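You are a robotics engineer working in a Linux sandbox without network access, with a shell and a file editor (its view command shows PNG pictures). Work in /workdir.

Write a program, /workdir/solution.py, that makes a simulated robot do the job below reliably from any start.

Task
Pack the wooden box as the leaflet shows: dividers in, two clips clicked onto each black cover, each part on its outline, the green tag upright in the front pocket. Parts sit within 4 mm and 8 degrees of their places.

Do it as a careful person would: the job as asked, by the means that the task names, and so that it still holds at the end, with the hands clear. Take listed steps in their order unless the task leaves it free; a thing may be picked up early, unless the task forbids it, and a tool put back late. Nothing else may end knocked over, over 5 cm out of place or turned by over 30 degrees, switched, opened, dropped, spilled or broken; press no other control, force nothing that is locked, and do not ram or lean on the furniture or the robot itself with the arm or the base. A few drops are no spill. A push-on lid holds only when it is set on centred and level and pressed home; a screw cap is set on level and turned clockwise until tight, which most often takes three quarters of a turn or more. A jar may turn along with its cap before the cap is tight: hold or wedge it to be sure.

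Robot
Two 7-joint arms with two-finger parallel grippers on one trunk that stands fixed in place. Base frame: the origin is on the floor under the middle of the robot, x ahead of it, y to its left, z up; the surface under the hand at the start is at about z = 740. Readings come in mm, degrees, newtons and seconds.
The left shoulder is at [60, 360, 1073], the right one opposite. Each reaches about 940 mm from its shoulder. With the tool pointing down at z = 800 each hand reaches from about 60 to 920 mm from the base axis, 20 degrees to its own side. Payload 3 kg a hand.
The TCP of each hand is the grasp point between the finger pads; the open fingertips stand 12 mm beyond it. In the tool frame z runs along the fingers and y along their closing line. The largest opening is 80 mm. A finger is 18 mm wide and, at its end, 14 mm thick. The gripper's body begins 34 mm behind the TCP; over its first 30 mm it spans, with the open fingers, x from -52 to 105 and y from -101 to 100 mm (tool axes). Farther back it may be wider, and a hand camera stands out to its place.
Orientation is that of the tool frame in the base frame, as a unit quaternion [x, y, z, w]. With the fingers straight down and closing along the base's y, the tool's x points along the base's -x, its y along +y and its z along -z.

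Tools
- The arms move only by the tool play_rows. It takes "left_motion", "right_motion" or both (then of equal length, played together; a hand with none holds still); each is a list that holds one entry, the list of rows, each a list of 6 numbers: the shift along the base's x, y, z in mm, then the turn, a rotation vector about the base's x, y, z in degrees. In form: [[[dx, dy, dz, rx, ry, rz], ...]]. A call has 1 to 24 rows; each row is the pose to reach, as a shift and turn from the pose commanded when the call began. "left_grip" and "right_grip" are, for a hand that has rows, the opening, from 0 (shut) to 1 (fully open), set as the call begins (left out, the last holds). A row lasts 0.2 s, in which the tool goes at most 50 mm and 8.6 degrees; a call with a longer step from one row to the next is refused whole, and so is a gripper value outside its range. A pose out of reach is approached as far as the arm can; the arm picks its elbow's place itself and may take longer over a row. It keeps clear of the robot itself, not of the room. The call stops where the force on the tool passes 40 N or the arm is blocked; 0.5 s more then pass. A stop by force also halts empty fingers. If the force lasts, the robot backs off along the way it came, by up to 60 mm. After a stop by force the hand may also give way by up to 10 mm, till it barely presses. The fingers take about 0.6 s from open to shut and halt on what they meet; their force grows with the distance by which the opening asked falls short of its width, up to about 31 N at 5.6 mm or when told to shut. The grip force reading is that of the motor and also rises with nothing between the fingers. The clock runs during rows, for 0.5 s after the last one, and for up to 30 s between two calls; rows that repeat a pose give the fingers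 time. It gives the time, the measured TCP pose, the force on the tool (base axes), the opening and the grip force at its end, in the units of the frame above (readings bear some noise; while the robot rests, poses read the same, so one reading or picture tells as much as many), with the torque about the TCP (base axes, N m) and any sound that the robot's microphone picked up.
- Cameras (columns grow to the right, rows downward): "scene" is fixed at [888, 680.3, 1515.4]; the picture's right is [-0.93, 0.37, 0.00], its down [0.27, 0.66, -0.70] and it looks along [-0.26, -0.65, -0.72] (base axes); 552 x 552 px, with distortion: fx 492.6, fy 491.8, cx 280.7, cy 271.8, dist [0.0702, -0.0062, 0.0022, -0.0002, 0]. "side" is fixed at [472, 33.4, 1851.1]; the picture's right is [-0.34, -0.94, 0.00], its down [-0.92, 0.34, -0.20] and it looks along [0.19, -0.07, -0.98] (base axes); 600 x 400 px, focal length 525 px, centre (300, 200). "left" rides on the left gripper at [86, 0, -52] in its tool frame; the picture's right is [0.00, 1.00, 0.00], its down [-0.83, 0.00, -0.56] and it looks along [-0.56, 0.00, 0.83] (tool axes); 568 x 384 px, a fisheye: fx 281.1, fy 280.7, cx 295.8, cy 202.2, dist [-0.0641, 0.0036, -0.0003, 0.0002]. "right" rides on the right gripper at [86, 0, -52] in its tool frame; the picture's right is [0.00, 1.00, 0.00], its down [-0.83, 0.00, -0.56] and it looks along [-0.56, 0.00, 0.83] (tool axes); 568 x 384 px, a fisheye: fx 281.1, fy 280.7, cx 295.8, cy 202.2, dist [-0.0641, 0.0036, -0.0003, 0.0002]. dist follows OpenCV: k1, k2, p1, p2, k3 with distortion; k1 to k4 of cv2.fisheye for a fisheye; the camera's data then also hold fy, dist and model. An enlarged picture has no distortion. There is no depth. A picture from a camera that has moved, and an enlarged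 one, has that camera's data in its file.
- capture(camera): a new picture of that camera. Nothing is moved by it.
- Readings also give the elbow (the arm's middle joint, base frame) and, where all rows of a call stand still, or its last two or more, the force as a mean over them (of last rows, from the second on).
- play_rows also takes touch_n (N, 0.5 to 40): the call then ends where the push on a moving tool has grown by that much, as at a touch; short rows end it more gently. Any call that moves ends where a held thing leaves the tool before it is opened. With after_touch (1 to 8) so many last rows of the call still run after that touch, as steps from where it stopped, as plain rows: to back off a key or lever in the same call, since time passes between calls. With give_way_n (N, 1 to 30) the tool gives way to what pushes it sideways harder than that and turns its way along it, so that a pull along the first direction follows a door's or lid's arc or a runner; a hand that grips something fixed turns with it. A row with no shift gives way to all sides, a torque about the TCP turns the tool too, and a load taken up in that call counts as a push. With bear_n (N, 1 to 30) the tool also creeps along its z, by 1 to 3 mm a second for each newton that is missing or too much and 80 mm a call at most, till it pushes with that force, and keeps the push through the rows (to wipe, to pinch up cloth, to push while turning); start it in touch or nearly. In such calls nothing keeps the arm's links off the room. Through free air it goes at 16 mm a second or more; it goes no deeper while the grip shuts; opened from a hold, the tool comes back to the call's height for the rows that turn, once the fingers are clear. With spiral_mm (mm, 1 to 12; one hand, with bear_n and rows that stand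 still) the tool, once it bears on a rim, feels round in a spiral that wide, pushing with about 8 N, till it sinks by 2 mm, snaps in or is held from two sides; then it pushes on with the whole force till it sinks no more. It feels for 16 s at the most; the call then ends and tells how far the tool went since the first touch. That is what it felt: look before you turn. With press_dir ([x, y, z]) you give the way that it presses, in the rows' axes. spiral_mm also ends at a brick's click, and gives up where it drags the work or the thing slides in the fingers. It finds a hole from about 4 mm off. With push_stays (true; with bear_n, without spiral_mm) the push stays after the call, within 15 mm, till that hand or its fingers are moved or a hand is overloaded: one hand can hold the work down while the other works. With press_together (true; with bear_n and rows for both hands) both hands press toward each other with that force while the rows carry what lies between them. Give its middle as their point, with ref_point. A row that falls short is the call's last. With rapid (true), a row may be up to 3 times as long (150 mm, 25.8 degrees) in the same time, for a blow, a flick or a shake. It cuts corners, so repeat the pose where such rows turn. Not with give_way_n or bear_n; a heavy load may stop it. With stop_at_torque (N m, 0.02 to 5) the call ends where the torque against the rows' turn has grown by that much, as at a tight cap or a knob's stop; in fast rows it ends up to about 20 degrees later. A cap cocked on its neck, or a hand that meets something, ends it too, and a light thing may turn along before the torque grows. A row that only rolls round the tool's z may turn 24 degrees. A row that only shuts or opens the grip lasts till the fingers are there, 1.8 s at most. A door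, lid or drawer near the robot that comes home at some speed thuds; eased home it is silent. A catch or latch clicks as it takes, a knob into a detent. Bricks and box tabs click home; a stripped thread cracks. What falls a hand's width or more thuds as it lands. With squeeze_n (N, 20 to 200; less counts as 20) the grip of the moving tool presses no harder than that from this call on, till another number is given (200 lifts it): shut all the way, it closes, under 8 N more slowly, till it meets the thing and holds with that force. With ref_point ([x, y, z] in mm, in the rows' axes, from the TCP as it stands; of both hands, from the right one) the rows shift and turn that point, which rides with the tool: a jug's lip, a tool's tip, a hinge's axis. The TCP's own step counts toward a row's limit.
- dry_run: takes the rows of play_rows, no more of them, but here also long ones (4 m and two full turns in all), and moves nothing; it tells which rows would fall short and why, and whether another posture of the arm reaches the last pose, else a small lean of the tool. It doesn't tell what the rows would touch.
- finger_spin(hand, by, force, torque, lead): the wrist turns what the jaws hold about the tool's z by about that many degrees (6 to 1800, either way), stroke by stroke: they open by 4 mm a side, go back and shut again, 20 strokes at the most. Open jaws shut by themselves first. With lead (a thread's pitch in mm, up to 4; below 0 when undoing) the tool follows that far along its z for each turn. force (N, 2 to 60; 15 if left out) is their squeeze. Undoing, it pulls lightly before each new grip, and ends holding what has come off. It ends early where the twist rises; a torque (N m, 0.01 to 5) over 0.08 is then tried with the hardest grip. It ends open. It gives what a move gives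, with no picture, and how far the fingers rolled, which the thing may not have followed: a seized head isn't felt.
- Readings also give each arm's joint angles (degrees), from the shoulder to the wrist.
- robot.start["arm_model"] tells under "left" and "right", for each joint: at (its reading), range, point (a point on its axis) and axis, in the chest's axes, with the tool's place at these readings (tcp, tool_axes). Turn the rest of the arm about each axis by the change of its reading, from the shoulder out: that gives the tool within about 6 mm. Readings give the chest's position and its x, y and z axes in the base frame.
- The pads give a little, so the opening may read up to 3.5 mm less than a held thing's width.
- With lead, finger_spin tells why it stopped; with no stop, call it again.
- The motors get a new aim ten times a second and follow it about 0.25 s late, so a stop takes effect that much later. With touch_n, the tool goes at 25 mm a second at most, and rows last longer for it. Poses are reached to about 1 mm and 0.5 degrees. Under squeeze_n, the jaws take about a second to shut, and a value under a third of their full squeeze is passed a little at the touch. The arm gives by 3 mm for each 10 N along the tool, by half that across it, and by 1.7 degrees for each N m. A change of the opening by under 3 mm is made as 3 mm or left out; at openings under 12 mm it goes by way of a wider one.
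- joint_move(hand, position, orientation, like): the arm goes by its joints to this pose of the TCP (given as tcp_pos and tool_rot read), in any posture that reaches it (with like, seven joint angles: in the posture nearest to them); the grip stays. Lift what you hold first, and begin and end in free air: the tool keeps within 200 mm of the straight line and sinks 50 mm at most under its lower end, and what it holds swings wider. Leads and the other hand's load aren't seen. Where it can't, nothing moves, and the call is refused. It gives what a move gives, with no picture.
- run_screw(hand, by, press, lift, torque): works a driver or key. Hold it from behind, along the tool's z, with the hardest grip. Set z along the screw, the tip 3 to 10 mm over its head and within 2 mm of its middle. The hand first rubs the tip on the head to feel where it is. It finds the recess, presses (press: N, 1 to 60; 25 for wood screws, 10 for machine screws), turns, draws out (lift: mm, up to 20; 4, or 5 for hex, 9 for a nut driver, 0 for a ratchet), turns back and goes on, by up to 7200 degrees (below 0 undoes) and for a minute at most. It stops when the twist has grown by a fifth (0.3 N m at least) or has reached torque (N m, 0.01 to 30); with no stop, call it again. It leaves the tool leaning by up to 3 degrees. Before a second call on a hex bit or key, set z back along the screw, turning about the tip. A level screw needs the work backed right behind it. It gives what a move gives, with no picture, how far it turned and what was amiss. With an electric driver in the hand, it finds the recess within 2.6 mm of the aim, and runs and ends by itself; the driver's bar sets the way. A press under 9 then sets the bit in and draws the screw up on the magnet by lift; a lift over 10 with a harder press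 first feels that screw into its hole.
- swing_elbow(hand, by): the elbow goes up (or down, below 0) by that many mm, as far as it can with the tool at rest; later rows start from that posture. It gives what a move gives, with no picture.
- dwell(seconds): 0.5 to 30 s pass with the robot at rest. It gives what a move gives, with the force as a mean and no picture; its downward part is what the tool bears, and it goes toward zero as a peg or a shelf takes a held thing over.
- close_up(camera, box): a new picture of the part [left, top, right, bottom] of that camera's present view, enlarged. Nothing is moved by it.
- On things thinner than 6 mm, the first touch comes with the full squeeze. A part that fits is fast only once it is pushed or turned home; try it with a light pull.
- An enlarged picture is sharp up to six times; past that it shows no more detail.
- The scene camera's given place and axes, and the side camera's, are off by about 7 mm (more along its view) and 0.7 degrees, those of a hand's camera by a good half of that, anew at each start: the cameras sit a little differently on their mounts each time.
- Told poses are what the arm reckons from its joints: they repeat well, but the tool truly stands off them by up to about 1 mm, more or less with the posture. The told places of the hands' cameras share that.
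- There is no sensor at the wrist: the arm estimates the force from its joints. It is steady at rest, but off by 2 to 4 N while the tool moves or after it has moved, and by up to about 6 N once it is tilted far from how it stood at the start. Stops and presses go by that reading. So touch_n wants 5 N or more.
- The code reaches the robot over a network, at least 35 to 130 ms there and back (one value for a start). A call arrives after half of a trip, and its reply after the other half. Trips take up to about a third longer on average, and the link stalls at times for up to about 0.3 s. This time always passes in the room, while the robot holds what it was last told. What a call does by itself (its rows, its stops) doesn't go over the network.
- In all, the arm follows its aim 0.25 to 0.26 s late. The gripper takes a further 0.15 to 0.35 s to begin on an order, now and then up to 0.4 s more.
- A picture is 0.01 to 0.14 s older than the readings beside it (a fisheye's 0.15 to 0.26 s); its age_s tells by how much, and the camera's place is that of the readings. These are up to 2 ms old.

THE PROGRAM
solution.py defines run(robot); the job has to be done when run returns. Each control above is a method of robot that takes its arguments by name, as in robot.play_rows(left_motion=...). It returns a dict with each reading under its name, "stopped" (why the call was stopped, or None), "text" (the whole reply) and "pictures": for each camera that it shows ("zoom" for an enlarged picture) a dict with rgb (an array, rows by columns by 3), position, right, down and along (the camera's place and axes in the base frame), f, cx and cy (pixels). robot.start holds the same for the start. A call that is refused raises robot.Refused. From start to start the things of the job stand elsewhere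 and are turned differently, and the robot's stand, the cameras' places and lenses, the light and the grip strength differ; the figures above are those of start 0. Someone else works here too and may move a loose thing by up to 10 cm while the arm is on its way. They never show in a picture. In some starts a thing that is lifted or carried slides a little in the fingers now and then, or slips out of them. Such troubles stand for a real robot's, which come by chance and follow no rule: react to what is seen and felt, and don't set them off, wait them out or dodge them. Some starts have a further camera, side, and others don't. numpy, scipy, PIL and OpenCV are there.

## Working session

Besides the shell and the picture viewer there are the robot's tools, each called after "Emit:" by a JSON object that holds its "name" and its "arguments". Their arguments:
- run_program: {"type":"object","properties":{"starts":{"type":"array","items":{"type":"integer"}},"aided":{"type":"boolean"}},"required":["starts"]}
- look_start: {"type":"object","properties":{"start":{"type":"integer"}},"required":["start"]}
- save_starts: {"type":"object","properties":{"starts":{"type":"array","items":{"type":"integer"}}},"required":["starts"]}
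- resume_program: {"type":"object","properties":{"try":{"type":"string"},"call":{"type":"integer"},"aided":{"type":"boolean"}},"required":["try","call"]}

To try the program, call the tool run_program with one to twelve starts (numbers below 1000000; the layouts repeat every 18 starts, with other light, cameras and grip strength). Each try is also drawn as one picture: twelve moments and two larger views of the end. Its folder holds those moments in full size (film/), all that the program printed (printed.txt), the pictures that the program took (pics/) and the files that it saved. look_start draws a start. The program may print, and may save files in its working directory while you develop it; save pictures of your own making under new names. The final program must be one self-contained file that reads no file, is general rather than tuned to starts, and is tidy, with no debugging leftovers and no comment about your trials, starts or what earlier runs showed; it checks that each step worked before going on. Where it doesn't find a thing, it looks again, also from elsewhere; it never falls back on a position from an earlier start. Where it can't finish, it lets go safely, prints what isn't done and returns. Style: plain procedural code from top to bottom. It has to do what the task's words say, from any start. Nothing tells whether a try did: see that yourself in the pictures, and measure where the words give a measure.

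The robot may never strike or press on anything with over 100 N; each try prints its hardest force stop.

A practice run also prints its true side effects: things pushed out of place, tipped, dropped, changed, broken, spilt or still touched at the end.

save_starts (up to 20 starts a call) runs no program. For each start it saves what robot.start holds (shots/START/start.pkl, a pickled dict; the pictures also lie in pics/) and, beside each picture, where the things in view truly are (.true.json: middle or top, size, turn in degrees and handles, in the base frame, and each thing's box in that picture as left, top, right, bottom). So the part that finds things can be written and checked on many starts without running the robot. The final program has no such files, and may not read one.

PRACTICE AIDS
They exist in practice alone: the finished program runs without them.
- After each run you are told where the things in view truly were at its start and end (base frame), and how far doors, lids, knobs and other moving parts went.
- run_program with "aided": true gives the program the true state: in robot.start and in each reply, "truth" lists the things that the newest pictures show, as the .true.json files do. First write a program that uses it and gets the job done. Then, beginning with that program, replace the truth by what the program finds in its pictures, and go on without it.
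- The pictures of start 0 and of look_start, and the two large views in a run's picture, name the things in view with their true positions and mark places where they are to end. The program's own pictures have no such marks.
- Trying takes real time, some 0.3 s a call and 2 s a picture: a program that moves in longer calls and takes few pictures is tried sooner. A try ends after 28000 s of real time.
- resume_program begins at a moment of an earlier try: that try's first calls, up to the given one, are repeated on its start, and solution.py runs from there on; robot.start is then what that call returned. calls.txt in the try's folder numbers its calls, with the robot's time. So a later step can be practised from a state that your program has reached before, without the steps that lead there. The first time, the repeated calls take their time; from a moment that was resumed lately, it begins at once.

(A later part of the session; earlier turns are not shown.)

Emit:
{"name": "run_program", "arguments": {"starts": [1,2,3,4,5,6,8,11,14,16], "aided": true}}

```text
start 1: the program ran to its end; ended at 50 s after 36 calls; force stops 0; side effects: none; picture: runs/012_start1/film.png
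truly, at the start (base frame, mm): wooden set box middle [612.0, 18.0, 769.0], turned -28.0 degrees; long divider middle [695.0, 230.0, 769.0], turned 0.0 degrees; short divider middle [695.0, 320.0, 769.0], turned 0.0 degrees; short divider middle [695.0, 275.0, 769.0], turned 0.0 degrees; black trim cover middle [586.0, -234.0, 747.0], turned -96.0 degrees; grey pull cup middle [615.0, -317.0, 755.0], turned -91.0 degrees; silver switch bezel middle [647.0, -421.0, 748.0], turned -175.0 degrees; black trim cover middle [754.0, -252.0, 747.0], turned -95.0 degrees; grey pull cup middle [488.0, -337.0, 755.0], turned 47.0 degrees; silver switch bezel middle [805.0, -327.0, 748.0], turned -92.0 degrees; green lot tag middle [785.0, 405.0, 778.0], turned -90.0 degrees; white cover clip middle [461.0, 294.0, 752.0], turned -88.0 degrees; white cover clip middle [536.0, 381.0, 752.0], turned -85.0 degrees; white cover clip middle [666.0, 391.0, 752.0], turned -49.0 degrees; white cover clip middle [706.0, 435.0, 752.0], turned -90.0 degrees; blue stock tote middle [670.0, 600.0, 777.0], turned -90.0 degrees
truly, at the end (base frame, mm): wooden set box middle [612.0, 18.0, 769.0], turned -28.0 degrees; long divider middle [695.0, 230.0, 769.0], turned 0.0 degrees; short divider middle [695.0, 320.0, 769.0], turned 0.0 degrees; short divider middle [695.0, 275.0, 769.0], turned 0.0 degrees; black trim cover middle [586.0, -234.0, 747.0], turned -96.0 degrees; grey pull cup middle [615.0, -317.0, 755.0], turned -91.0 degrees; silver switch bezel middle [647.0, -421.0, 748.0], turned -175.0 degrees; black trim cover middle [754.0, -252.0, 747.0], turned -95.0 degrees; grey pull cup middle [488.0, -337.0, 755.0], turned 47.0 degrees; silver switch bezel middle [805.0, -327.0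, 748.0], turned -92.0 degrees; green lot tag middle [785.0, 405.0, 778.0], turned -90.0 degrees; white cover clip middle [461.0, 294.0, 752.0], turned -88.0 degrees; white cover clip middle [536.0, 381.0, 752.0], turned -85.0 degrees; white cover clip middle [666.0, 391.0, 752.0], turned -49.0 degrees; white cover clip middle [706.0, 435.0, 752.0], turned -90.0 degrees; blue stock tote middle [670.0, 600.0, 777.0], turned -90.0 degrees

start 2: the program ran to its end; ended at 50 s after 36 calls; force stops 0; side effects: none; picture: runs/012_start2/film.png
truly, at the start (base frame, mm): wooden set box middle [657.0, 57.0, 769.0], turned 176.0 degrees; long divider middle [695.0, 230.0, 769.0], turned 0.0 degrees; short divider middle [695.0, 320.0, 769.0], turned 0.0 degrees; short divider middle [695.0, 275.0, 769.0], turned 0.0 degrees; black trim cover middle [572.0, -237.0, 747.0], turned -72.0 degrees; grey pull cup middle [606.0, -356.0, 755.0], turned -109.0 degrees; silver switch bezel middle [404.0, -42.0, 748.0], turned 8.0 degrees; black trim cover middle [713.0, -159.0, 747.0], turned -59.0 degrees; grey pull cup middle [648.0, -456.0, 755.0], turned 102.0 degrees; silver switch bezel middle [890.0, -405.0, 748.0], turned -147.0 degrees; green lot tag middle [785.0, 405.0, 778.0], turned -90.0 degrees; white cover clip middle [467.0, 342.0, 752.0], turned 176.0 degrees; white cover clip middle [561.0, 395.0, 752.0], turned -10.0 degrees; white cover clip middle [603.0, 416.0, 752.0], turned -77.0 degrees; white cover clip middle [671.0, 422.0, 752.0], turned -173.0 degrees; blue stock tote middle [670.0, 600.0, 777.0], turned -90.0 degrees
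truly, at the end (base frame, mm): wooden set box middle [657.0, 57.0, 769.0], turned 176.0 degrees; long divider middle [695.0, 230.0, 769.0], turned 0.0 degrees; short divider middle [695.0, 320.0, 769.0], turned 0.0 degrees; short divider middle [695.0, 275.0, 769.0], turned 0.0 degrees; black trim cover middle [572.0, -237.0, 747.0], turned -72.0 degrees; grey pull cup middle [606.0, -356.0, 755.0], turned -109.0 degrees; silver switch bezel middle [404.0, -42.0, 748.0], turned 8.0 degrees; black trim cover middle [713.0, -159.0, 747.0], turned -59.0 degrees; grey pull cup middle [648.0, -456.0, 755.0], turned 102.0 degrees; silver switch bezel middle [890.0, -405.0, 748.0], turned -147.0 degrees; green lot tag middle [785.0, 405.0, 778.0], turned -90.0 degrees; white cover clip middle [467.0, 342.0, 752.0], turned 176.0 degrees; white cover clip middle [561.0, 395.0, 752.0], turned -10.0 degrees; white cover clip middle [603.0, 416.0, 752.0], turned -77.0 degrees; white cover clip middle [671.0, 422.0, 752.0], turned -173.0 degrees; blue stock tote middle [670.0, 600.0, 777.0], turned -90.0 degrees

start 3: the program ran to its end; ended at 50 s after 36 calls; force stops 0; side effects: none; picture: runs/012_start3/film.png
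truly, at the start (base frame, mm): wooden set box middle [734.0, -43.0, 769.0], turned 87.0 degrees; long divider middle [745.0, 180.0, 769.0], turned 0.0 degrees; short divider middle [745.0, 270.0, 769.0], turned 0.0 degrees; short divider middle [745.0, 225.0, 769.0], turned 0.0 degrees; black trim cover middle [581.0, -285.0, 747.0], turned -60.0 degrees; grey pull cup middle [932.0, -339.0, 755.0], turned 0.0 degrees; silver switch bezel middle [556.0, -480.0, 748.0], turned 48.0 degrees; black trim cover middle [712.0, -265.0, 747.0], turned -89.0 degrees; grey pull cup middle [722.0, -359.0, 755.0], turned -103.0 degrees; silver switch bezel middle [791.0, -447.0, 748.0], turned -90.0 degrees; green lot tag middle [835.0, 355.0, 778.0], turned -90.0 degrees; white cover clip middle [700.0, 398.0, 752.0], turned -107.0 degrees; white cover clip middle [549.0, 363.0, 752.0], turned -78.0 degrees; white cover clip middle [659.0, 363.0, 752.0], turned -94.0 degrees; white cover clip middle [745.0, 333.0, 752.0], turned -108.0 degrees
truly, at the end (base frame, mm): wooden set box middle [734.0, -43.0, 769.0], turned 87.0 degrees; long divider middle [745.0, 180.0, 769.0], turned 0.0 degrees; short divider middle [745.0, 270.0, 769.0], turned 0.0 degrees; short divider middle [745.0, 225.0, 769.0], turned 0.0 degrees; black trim cover middle [581.0, -285.0, 747.0], turned -60.0 degrees; grey pull cup middle [932.0, -339.0, 755.0], turned 0.0 degrees; silver switch bezel middle [556.0, -480.0, 748.0], turned 48.0 degrees; black trim cover middle [712.0, -265.0, 747.0], turned -89.0 degrees; grey pull cup middle [722.0, -359.0, 755.0], turned -103.0 degrees; silver switch bezel middle [791.0, -447.0, 748.0], turned -90.0 degrees; green lot tag middle [835.0, 355.0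, 778.0], turned -90.0 degrees; white cover clip middle [700.0, 398.0, 752.0], turned -107.0 degrees; white cover clip middle [549.0, 363.0, 752.0], turned -78.0 degrees; white cover clip middle [659.0, 363.0, 752.0], turned -94.0 degrees; white cover clip middle [745.0, 333.0, 752.0], turned -108.0 degrees; blue stock tote middle [720.0, 550.0, 777.0], turned -90.0 degrees

start 4: the program ran to its end; ended at 52 s after 36 calls; force stops 0; side effects: none; picture: runs/012_start4/film.png
truly, at the start (base frame, mm): wooden set box middle [636.0, 103.0, 769.0], turned -13.0 degrees; long divider middle [695.0, 330.0, 769.0], turned 0.0 degrees; short divider middle [695.0, 420.0, 769.0], turned 0.0 degrees; short divider middle [695.0, 375.0, 769.0], turned 0.0 degrees; black trim cover middle [567.0, -125.0, 747.0], turned -83.0 degrees; grey pull cup middle [473.0, -277.0, 755.0], turned 63.0 degrees; silver switch bezel middle [640.0, -251.0, 748.0], turned 25.0 degrees; black trim cover middle [737.0, -115.0, 747.0], turned -80.0 degrees; grey pull cup middle [415.0, -124.0, 755.0], turned -38.0 degrees; silver switch bezel middle [865.0, -220.0, 748.0], turned 157.0 degrees; green lot tag middle [785.0, 505.0, 778.0], turned -90.0 degrees; white cover clip middle [532.0, 383.0, 752.0], turned 15.0 degrees; white cover clip middle [548.0, 432.0, 752.0], turned -79.0 degrees; white cover clip middle [625.0, 552.0, 752.0], turned 164.0 degrees; white cover clip middle [718.0, 508.0, 752.0], turned -25.0 degrees; blue stock tote middle [670.0, 700.0, 777.0], turned -90.0 degrees
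truly, at the end (base frame, mm): wooden set box middle [636.0, 103.0, 769.0], turned -13.0 degrees; long divider middle [695.0, 330.0, 769.0], turned 0.0 degrees; short divider middle [695.0, 420.0, 769.0], turned 0.0 degrees; short divider middle [695.0, 375.0, 769.0], turned 0.0 degrees; black trim cover middle [567.0, -125.0, 747.0], turned -83.0 degrees; grey pull cup middle [473.0, -277.0, 755.0], turned 63.0 degrees; silver switch bezel middle [640.0, -251.0, 748.0], turned 25.0 degrees; black trim cover middle [737.0, -115.0, 747.0], turned -80.0 degrees; grey pull cup middle [415.0, -124.0, 755.0], turned -38.0 degrees; silver switch bezel middle [865.0, -220.0, 748.0], turned 157.0 degrees; green lot tag middle [785.0, 505.0, 778.0], turned -90.0 degrees; white cover clip middle [532.0, 383.0, 752.0], turned 15.0 degrees; white cover clip middle [548.0, 432.0, 752.0], turned -79.0 degrees; white cover clip middle [625.0, 552.0, 752.0], turned 164.0 degrees; white cover clip middle [718.0, 508.0, 752.0], turned -25.0 degrees; blue stock tote middle [670.0, -500.0, 777.0], turned -90.0 degrees

start 5: the program ran to its end; ended at 51 s after 36 calls; force stops 0; side effects: none; picture: runs/012_start5/film.png
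truly, at the start (base frame, mm): wooden set box middle [669.0, 89.0, 769.0], turned -96.0 degrees; long divider middle [695.0, 330.0, 769.0], turned 0.0 degrees; short divider middle [695.0, 420.0, 769.0], turned 0.0 degrees; short divider middle [695.0, 375.0, 769.0], turned 0.0 degrees; black trim cover middle [556.0, -161.0, 747.0], turned -114.0 degrees; grey pull cup middle [504.0, -273.0, 755.0], turned 22.0 degrees; silver switch bezel middle [435.0, -133.0, 748.0], turned -62.0 degrees; black trim cover middle [797.0, -133.0, 747.0], turned 97.0 degrees; grey pull cup middle [795.0, -220.0, 755.0], turned -95.0 degrees; silver switch bezel middle [688.0, -358.0, 748.0], turned 124.0 degrees; green lot tag middle [785.0, 505.0, 778.0], turned -90.0 degrees; white cover clip middle [533.0, 503.0, 752.0], turned -90.0 degrees; white cover clip middle [515.0, 429.0, 752.0], turned -124.0 degrees; white cover clip middle [601.0, 503.0, 752.0], turned -82.0 degrees; white cover clip middle [620.0, 550.0, 752.0], turned 127.0 degrees; blue stock tote middle [670.0, 700.0, 777.0], turned -90.0 degrees
truly, at the end (base frame, mm): wooden set box middle [669.0, 89.0, 769.0], turned -96.0 degrees; long divider middle [695.0, 330.0, 769.0], turned 0.0 degrees; short divider middle [695.0, 420.0, 769.0], turned 0.0 degrees; short divider middle [695.0, 375.0, 769.0], turned 0.0 degrees; black trim cover middle [556.0, -161.0, 747.0], turned -114.0 degrees; grey pull cup middle [504.0, -273.0, 755.0], turned 22.0 degrees; silver switch bezel middle [435.0, -133.0, 748.0], turned -62.0 degrees; black trim cover middle [797.0, -133.0, 747.0], turned 97.0 degrees; grey pull cup middle [795.0, -220.0, 755.0], turned -95.0 degrees; silver switch bezel middle [688.0, -358.0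, 748.0], turned 124.0 degrees; green lot tag middle [785.0, 505.0, 778.0], turned -90.0 degrees; white cover clip middle [533.0, 503.0, 752.0], turned -90.0 degrees; white cover clip middle [515.0, 429.0, 752.0], turned -124.0 degrees; white cover clip middle [601.0, 503.0, 752.0], turned -82.0 degrees; white cover clip middle [620.0, 550.0, 752.0], turned 127.0 degrees; blue stock tote middle [670.0, -500.0, 777.0], turned -90.0 degrees

start 6: the program ran to its end; ended at 52 s after 36 calls; force stops 0; side effects: none; picture: runs/012_start6/film.png
truly, at the start (base frame, mm): wooden set box middle [730.0, 60.0, 769.0], turned -96.0 degrees; long divider middle [745.0, 280.0, 769.0], turned 0.0 degrees; short divider middle [745.0, 370.0, 769.0], turned 0.0 degrees; short divider middle [745.0, 325.0, 769.0], turned 0.0 degrees; black trim cover middle [654.0, -228.0, 747.0], turned -82.0 degrees; grey pull cup middle [496.0, 28.0, 755.0], turned -4.0 degrees; silver switch bezel middle [535.0, -245.0, 748.0], turned 133.0 degrees; black trim cover middle [824.0, -169.0, 747.0], turned -100.0 degrees; grey pull cup middle [768.0, -303.0, 755.0], turned -135.0 degrees; silver switch bezel middle [815.0, -403.0, 748.0], turned 104.0 degrees; green lot tag middle [835.0, 455.0, 778.0], turned -90.0 degrees; white cover clip middle [599.0, 344.0, 752.0], turned -3.0 degrees; white cover clip middle [526.0, 399.0, 752.0], turned -106.0 degrees; white cover clip middle [706.0, 487.0, 752.0], turned -108.0 degrees; white cover clip middle [754.0, 460.0, 752.0], turned -84.0 degrees; blue stock tote middle [720.0, -550.0, 777.0], turned -90.0 degrees
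truly, at the end (base frame, mm): wooden set box middle [730.0, 60.0, 769.0], turned -96.0 degrees; long divider middle [745.0, 280.0, 769.0], turned 0.0 degrees; short divider middle [745.0, 370.0, 769.0], turned 0.0 degrees; short divider middle [745.0, 325.0, 769.0], turned 0.0 degrees; black trim cover middle [654.0, -228.0, 747.0], turned -82.0 degrees; grey pull cup middle [496.0, 28.0, 755.0], turned -4.0 degrees; silver switch bezel middle [535.0, -245.0, 748.0], turned 133.0 degrees; black trim cover middle [824.0, -169.0, 747.0], turned -100.0 degrees; grey pull cup middle [768.0, -303.0, 755.0], turned -135.0 degrees; silver switch bezel middle [815.0, -403.0, 748.0], turned 104.0 degrees; green lot tag middle [835.0, 455.0, 778.0], turned -90.0 degrees; white cover clip middle [599.0, 344.0, 752.0], turned -3.0 degrees; white cover clip middle [526.0, 399.0, 752.0], turned -106.0 degrees; white cover clip middle [706.0, 487.0, 752.0], turned -108.0 degrees; white cover clip middle [754.0, 460.0, 752.0], turned -84.0 degrees; blue stock tote middle [720.0, -550.0, 777.0], turned -90.0 degrees

start 8: the program ran to its end; ended at 51 s after 36 calls; force stops 0; side effects: none; picture: runs/012_start8/film.png
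truly, at the start (base frame, mm): wooden set box middle [640.0, -80.0, 769.0], turned -16.0 degrees; long divider middle [695.0, 130.0, 769.0], turned 0.0 degrees; short divider middle [695.0, 220.0, 769.0], turned 0.0 degrees; short divider middle [695.0, 175.0, 769.0], turned 0.0 degrees; black trim cover middle [604.0, -335.0, 747.0], turned -87.0 degrees; grey pull cup middle [436.0, -345.0, 755.0], turned 32.0 degrees; silver switch bezel middle [769.0, -572.0, 748.0], turned -97.0 degrees; black trim cover middle [810.0, -311.0, 747.0], turned -99.0 degrees; grey pull cup middle [534.0, -543.0, 755.0], turned 148.0 degrees; silver switch bezel middle [898.0, -493.0, 748.0], turned 65.0 degrees; green lot tag middle [785.0, 305.0, 778.0], turned -90.0 degrees; white cover clip middle [463.0, 253.0, 752.0], turned -104.0 degrees; white cover clip middle [555.0, 321.0, 752.0], turned -81.0 degrees; white cover clip middle [574.0, 268.0, 752.0], turned -15.0 degrees; white cover clip middle [851.0, 198.0, 752.0], turned -114.0 degrees; blue stock tote middle [670.0, -700.0, 777.0], turned -90.0 degrees
truly, at the end (base frame, mm): wooden set box middle [640.0, -80.0, 769.0], turned -16.0 degrees; long divider middle [695.0, 130.0, 769.0], turned 0.0 degrees; short divider middle [695.0, 220.0, 769.0], turned 0.0 degrees; short divider middle [695.0, 175.0, 769.0], turned 0.0 degrees; black trim cover middle [604.0, -335.0, 747.0], turned -87.0 degrees; grey pull cup middle [436.0, -345.0, 755.0], turned 32.0 degrees; silver switch bezel middle [769.0, -572.0, 748.0], turned -97.0 degrees; black trim cover middle [810.0, -311.0, 747.0], turned -99.0 degrees; grey pull cup middle [534.0, -543.0, 755.0], turned 148.0 degrees; silver switch bezel middle [898.0,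 -493.0, 748.0], turned 65.0 degrees; green lot tag middle [785.0, 305.0, 778.0], turned -90.0 degrees; white cover clip middle [463.0, 253.0, 752.0], turned -104.0 degrees; white cover clip middle [555.0, 321.0, 752.0], turned -81.0 degrees; white cover clip middle [574.0, 268.0, 752.0], turned -15.0 degrees; white cover clip middle [851.0, 198.0, 752.0], turned -114.0 degrees; blue stock tote middle [670.0, 500.0, 777.0], turned -90.0 degrees

start 11: the program ran to its end; ended at 51 s after 36 calls; force stops 0; side effects: none; picture: runs/012_start11/film.png
truly, at the start (base frame, mm): wooden set box middle [577.0, -40.0, 769.0], turned -179.0 degrees; long divider middle [695.0, 130.0, 769.0], turned 0.0 degrees; short divider middle [695.0, 220.0, 769.0], turned 0.0 degrees; short divider middle [695.0, 175.0, 769.0], turned 0.0 degrees; black trim cover middle [618.0, -327.0, 747.0], turned -92.0 degrees; grey pull cup middle [587.0, -432.0, 755.0], turned 45.0 degrees; silver switch bezel middle [670.0, -214.0, 748.0], turned 87.0 degrees; black trim cover middle [778.0, -297.0, 747.0], turned -71.0 degrees; grey pull cup middle [825.0, -474.0, 755.0], turned 140.0 degrees; silver switch bezel middle [506.0, -317.0, 748.0], turned -2.0 degrees; green lot tag middle [785.0, 305.0, 778.0], turned -90.0 degrees; white cover clip middle [603.0, 346.0, 752.0], turned -69.0 degrees; white cover clip middle [519.0, 284.0, 752.0], turned -47.0 degrees; white cover clip middle [544.0, 241.0, 752.0], turned -104.0 degrees; white cover clip middle [728.0, 314.0, 752.0], turned -44.0 degrees; blue stock tote middle [670.0, 500.0, 777.0], turned -90.0 degrees
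truly, at the end (base frame, mm): wooden set box middle [577.0, -40.0, 769.0], turned -179.0 degrees; long divider middle [695.0, 130.0, 769.0], turned 0.0 degrees; short divider middle [695.0, 220.0, 769.0], turned 0.0 degrees; short divider middle [695.0, 175.0, 769.0], turned 0.0 degrees; black trim cover middle [618.0, -327.0, 747.0], turned -92.0 degrees; grey pull cup middle [587.0, -432.0, 755.0], turned 45.0 degrees; silver switch bezel middle [670.0, -214.0, 748.0], turned 87.0 degrees; black trim cover middle [778.0, -297.0, 747.0], turned -71.0 degrees; grey pull cup middle [825.0, -474.0, 755.0], turned 140.0 degrees; silver switch bezel middle [506.0, -317.0, 748.0], turned -2.0 degrees; green lot tag middle [785.0, 305.0, 778.0], turned -90.0 degrees; white cover clip middle [603.0, 346.0, 752.0], turned -69.0 degrees; white cover clip middle [519.0, 284.0, 752.0], turned -47.0 degrees; white cover clip middle [544.0, 241.0, 752.0], turned -104.0 degrees; white cover clip middle [728.0, 314.0, 752.0], turned -44.0 degrees; blue stock tote middle [670.0, 500.0, 777.0], turned -90.0 degrees

start 14: the program ran to its end; ended at 51 s after 36 calls; force stops 0; side effects: none; picture: runs/012_start14/film.png
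truly, at the start (base frame, mm): wooden set box middle [678.0, 86.0, 769.0], turned -94.0 degrees; long divider middle [695.0, 330.0, 769.0], turned 0.0 degrees; short divider middle [695.0, 420.0, 769.0], turned 0.0 degrees; short divider middle [695.0, 375.0, 769.0], turned 0.0 degrees; black trim cover middle [529.0, -155.0, 747.0], turned -99.0 degrees; grey pull cup middle [473.0, 93.0, 755.0], turned 21.0 degrees; silver switch bezel middle [567.0, -257.0, 748.0], turned -60.0 degrees; black trim cover middle [742.0, -141.0, 747.0], turned -94.0 degrees; grey pull cup middle [897.0, -232.0, 755.0], turned -54.0 degrees; silver switch bezel middle [735.0, -225.0, 748.0], turned -119.0 degrees; green lot tag middle [785.0, 505.0, 778.0], turned -90.0 degrees; white cover clip middle [525.0, 448.0, 752.0], turned -118.0 degrees; white cover clip middle [531.0, 408.0, 752.0], turned -99.0 degrees; white cover clip middle [690.0, 521.0, 752.0], turned -91.0 degrees; white cover clip middle [734.0, 515.0, 752.0], turned -73.0 degrees; blue stock tote middle [670.0, 700.0, 777.0], turned -90.0 degrees
truly, at the end (base frame, mm): wooden set box middle [678.0, 86.0, 769.0], turned -94.0 degrees; long divider middle [695.0, 330.0, 769.0], turned 0.0 degrees; short divider middle [695.0, 420.0, 769.0], turned 0.0 degrees; short divider middle [695.0, 375.0, 769.0], turned 0.0 degrees; black trim cover middle [529.0, -155.0, 747.0], turned -99.0 degrees; grey pull cup middle [473.0, 93.0, 755.0], turned 21.0 degrees; silver switch bezel middle [567.0, -257.0, 748.0], turned -60.0 degrees; black trim cover middle [742.0, -141.0, 747.0], turned -94.0 degrees; grey pull cup middle [897.0, -232.0, 755.0], turned -54.0 degrees; silver switch bezel middle [735.0, -225.0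, 748.0], turned -119.0 degrees; green lot tag middle [785.0, 505.0, 778.0], turned -90.0 degrees; white cover clip middle [525.0, 448.0, 752.0], turned -118.0 degrees; white cover clip middle [531.0, 408.0, 752.0], turned -99.0 degrees; white cover clip middle [690.0, 521.0, 752.0], turned -91.0 degrees; white cover clip middle [734.0, 515.0, 752.0], turned -73.0 degrees; blue stock tote middle [670.0, -500.0, 777.0], turned -90.0 degrees

start 16: the program ran to its end; ended at 50 s after 36 calls; force stops 0; side effects: none; picture: runs/012_start16/film.png
truly, at the start (base frame, mm): wooden set box middle [669.0, -213.0, 769.0], turned -97.0 degrees; long divider middle [695.0, 30.0, 769.0], turned 0.0 degrees; short divider middle [695.0, 120.0, 769.0], turned 0.0 degrees; short divider middle [695.0, 75.0, 769.0], turned 0.0 degrees; black trim cover middle [607.0, -442.0, 747.0], turned -72.0 degrees; grey pull cup middle [821.0, -495.0, 755.0], turned 91.0 degrees; silver switch bezel middle [438.0, -434.0, 748.0], turned 41.0 degrees; black trim cover middle [736.0, -431.0, 747.0], turned -91.0 degrees; grey pull cup middle [581.0, -609.0, 755.0], turned -54.0 degrees; silver switch bezel middle [798.0, -606.0, 748.0], turned -137.0 degrees; green lot tag middle [785.0, 205.0, 778.0], turned -90.0 degrees; white cover clip middle [421.0, 166.0, 752.0], turned -1.0 degrees; white cover clip middle [562.0, 148.0, 752.0], turned 95.0 degrees; white cover clip middle [639.0, 240.0, 752.0], turned -95.0 degrees; white cover clip middle [725.0, 182.0, 752.0], turned -11.0 degrees
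truly, at the end (base frame, mm): wooden set box middle [669.0, -213.0, 769.0], turned -97.0 degrees; long divider middle [695.0, 30.0, 769.0], turned 0.0 degrees; short divider middle [695.0, 120.0, 769.0], turned 0.0 degrees; short divider middle [695.0, 75.0, 769.0], turned 0.0 degrees; black trim cover middle [607.0, -442.0, 747.0], turned -72.0 degrees; grey pull cup middle [821.0, -495.0, 755.0], turned 91.0 degrees; silver switch bezel middle [438.0, -434.0, 748.0], turned 41.0 degrees; black trim cover middle [736.0, -431.0, 747.0], turned -91.0 degrees; grey pull cup middle [581.0, -609.0, 755.0], turned -54.0 degrees; silver switch bezel middle [798.0, -606.0, 748.0], turned -137.0 degrees; green lot tag middle [785.0, 205.0, 778.0], turned -90.0 degrees; white cover clip middle [421.0, 166.0, 752.0], turned -1.0 degrees; white cover clip middle [562.0, 148.0, 752.0], turned 95.0 degrees; white cover clip middle [639.0, 240.0, 752.0], turned -95.0 degrees; white cover clip middle [725.0, 182.0, 752.0], turned -11.0 degrees; blue stock tote middle [670.0, 400.0, 777.0], turned -90.0 degrees
```

```bash
cd /workdir && ls -la . dev src runs
```

```text
.:
total 44
drwxr-xr-x  8 agent agent 4096 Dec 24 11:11 .
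drwxr-xr-x 22 root  root  4096 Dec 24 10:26 ..
drwxr-xr-x  2 agent agent 4096 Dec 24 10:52 dev
drwxr-xr-x  2 agent agent 4096 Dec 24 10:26 pics
drwxr-xr-x 23 agent agent 4096 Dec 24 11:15 runs
drwxr-xr-x 20 agent agent 4096 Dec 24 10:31 shots
-rw-r--r--  1 agent agent 5641 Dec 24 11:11 solution.py
drwxr-xr-x  2 agent agent 4096 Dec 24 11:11 src
drwxr-xr-x  3 agent agent 4096 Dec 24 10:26 start0

dev:
total 1856
drwxr-xr-x 2 agent agent    4096 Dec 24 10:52 .
drwxr-xr-x 8 agent agent    4096 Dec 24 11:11 ..
-rw-r--r-- 1 agent agent    3299 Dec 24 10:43 ba.py
-rw-r--r-- 1 agent agent    1635 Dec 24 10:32 base.py
-rw-r--r-- 1 agent agent    3454 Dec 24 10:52 exp_head.py
-rw-r--r-- 1 agent agent    1335 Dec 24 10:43 geo.py
-rw-r--r-- 1 agent agent     823 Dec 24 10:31 lay.py
-rw-r--r-- 1 agent agent     412 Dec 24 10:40 logio.py
-rw-r--r-- 1 agent agent 1847966 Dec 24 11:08 m.png
-rw-r--r-- 1 agent agent     563 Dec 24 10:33 mont.py
-rw-r--r-- 1 agent agent     723 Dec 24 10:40 rec.py
-rw-r--r-- 1 agent agent    1253 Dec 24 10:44 rul.py
-rw-r--r-- 1 agent agent    1160 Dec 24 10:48 t.py

runs:
total 92
drwxr-xr-x 23 agent agent 4096 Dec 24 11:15 .
drwxr-xr-x  8 agent agent 4096 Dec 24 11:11 ..
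drwxr-xr-x  4 agent agent 4096 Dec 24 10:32 002_start0
drwxr-xr-x  4 agent agent 4096 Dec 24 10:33 003_start0
drwxr-xr-x  4 agent agent 4096 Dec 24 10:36 004_start0
drwxr-xr-x  4 agent agent 4096 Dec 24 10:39 005_start0
drwxr-xr-x  4 agent agent 4096 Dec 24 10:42 006_start0
drwxr-xr-x  4 agent agent 4096 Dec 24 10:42 006_start9
drwxr-xr-x  4 agent agent 4096 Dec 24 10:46 007_start6
drwxr-xr-x  4 agent agent 4096 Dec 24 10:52 008_start0
drwxr-xr-x  4 agent agent 4096 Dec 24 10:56 009_start0
drwxr-xr-x  4 agent agent 4096 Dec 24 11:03 010_start0
drwxr-xr-x  4 agent agent 4096 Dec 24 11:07 011_start0
drwxr-xr-x  4 agent agent 4096 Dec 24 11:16 012_start1
drwxr-xr-x  4 agent agent 4096 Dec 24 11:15 012_start11
drwxr-xr-x  4 agent agent 4096 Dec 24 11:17 012_start14
drwxr-xr-x  4 agent agent 4096 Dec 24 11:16 012_start16
drwxr-xr-x  4 agent agent 4096 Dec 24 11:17 012_start2
drwxr-xr-x  4 agent agent 4096 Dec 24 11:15 012_start3
drwxr-xr-x  4 agent agent 4096 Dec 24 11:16 012_start4
drwxr-xr-x  4 agent agent 4096 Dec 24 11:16 012_start5
drwxr-xr-x  4 agent agent 4096 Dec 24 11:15 012_start6
drwxr-xr-x  4 agent agent 4096 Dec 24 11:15 012_start8

src:
total 16
drwxr-xr-x 2 agent agent 4096 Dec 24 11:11 .
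drwxr-xr-x 8 agent agent 4096 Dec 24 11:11 ..
-rw-r--r-- 1 agent agent  245 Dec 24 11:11 00_head.py
-rw-r--r-- 1 agent agent 3424 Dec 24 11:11 10_arm.py
```

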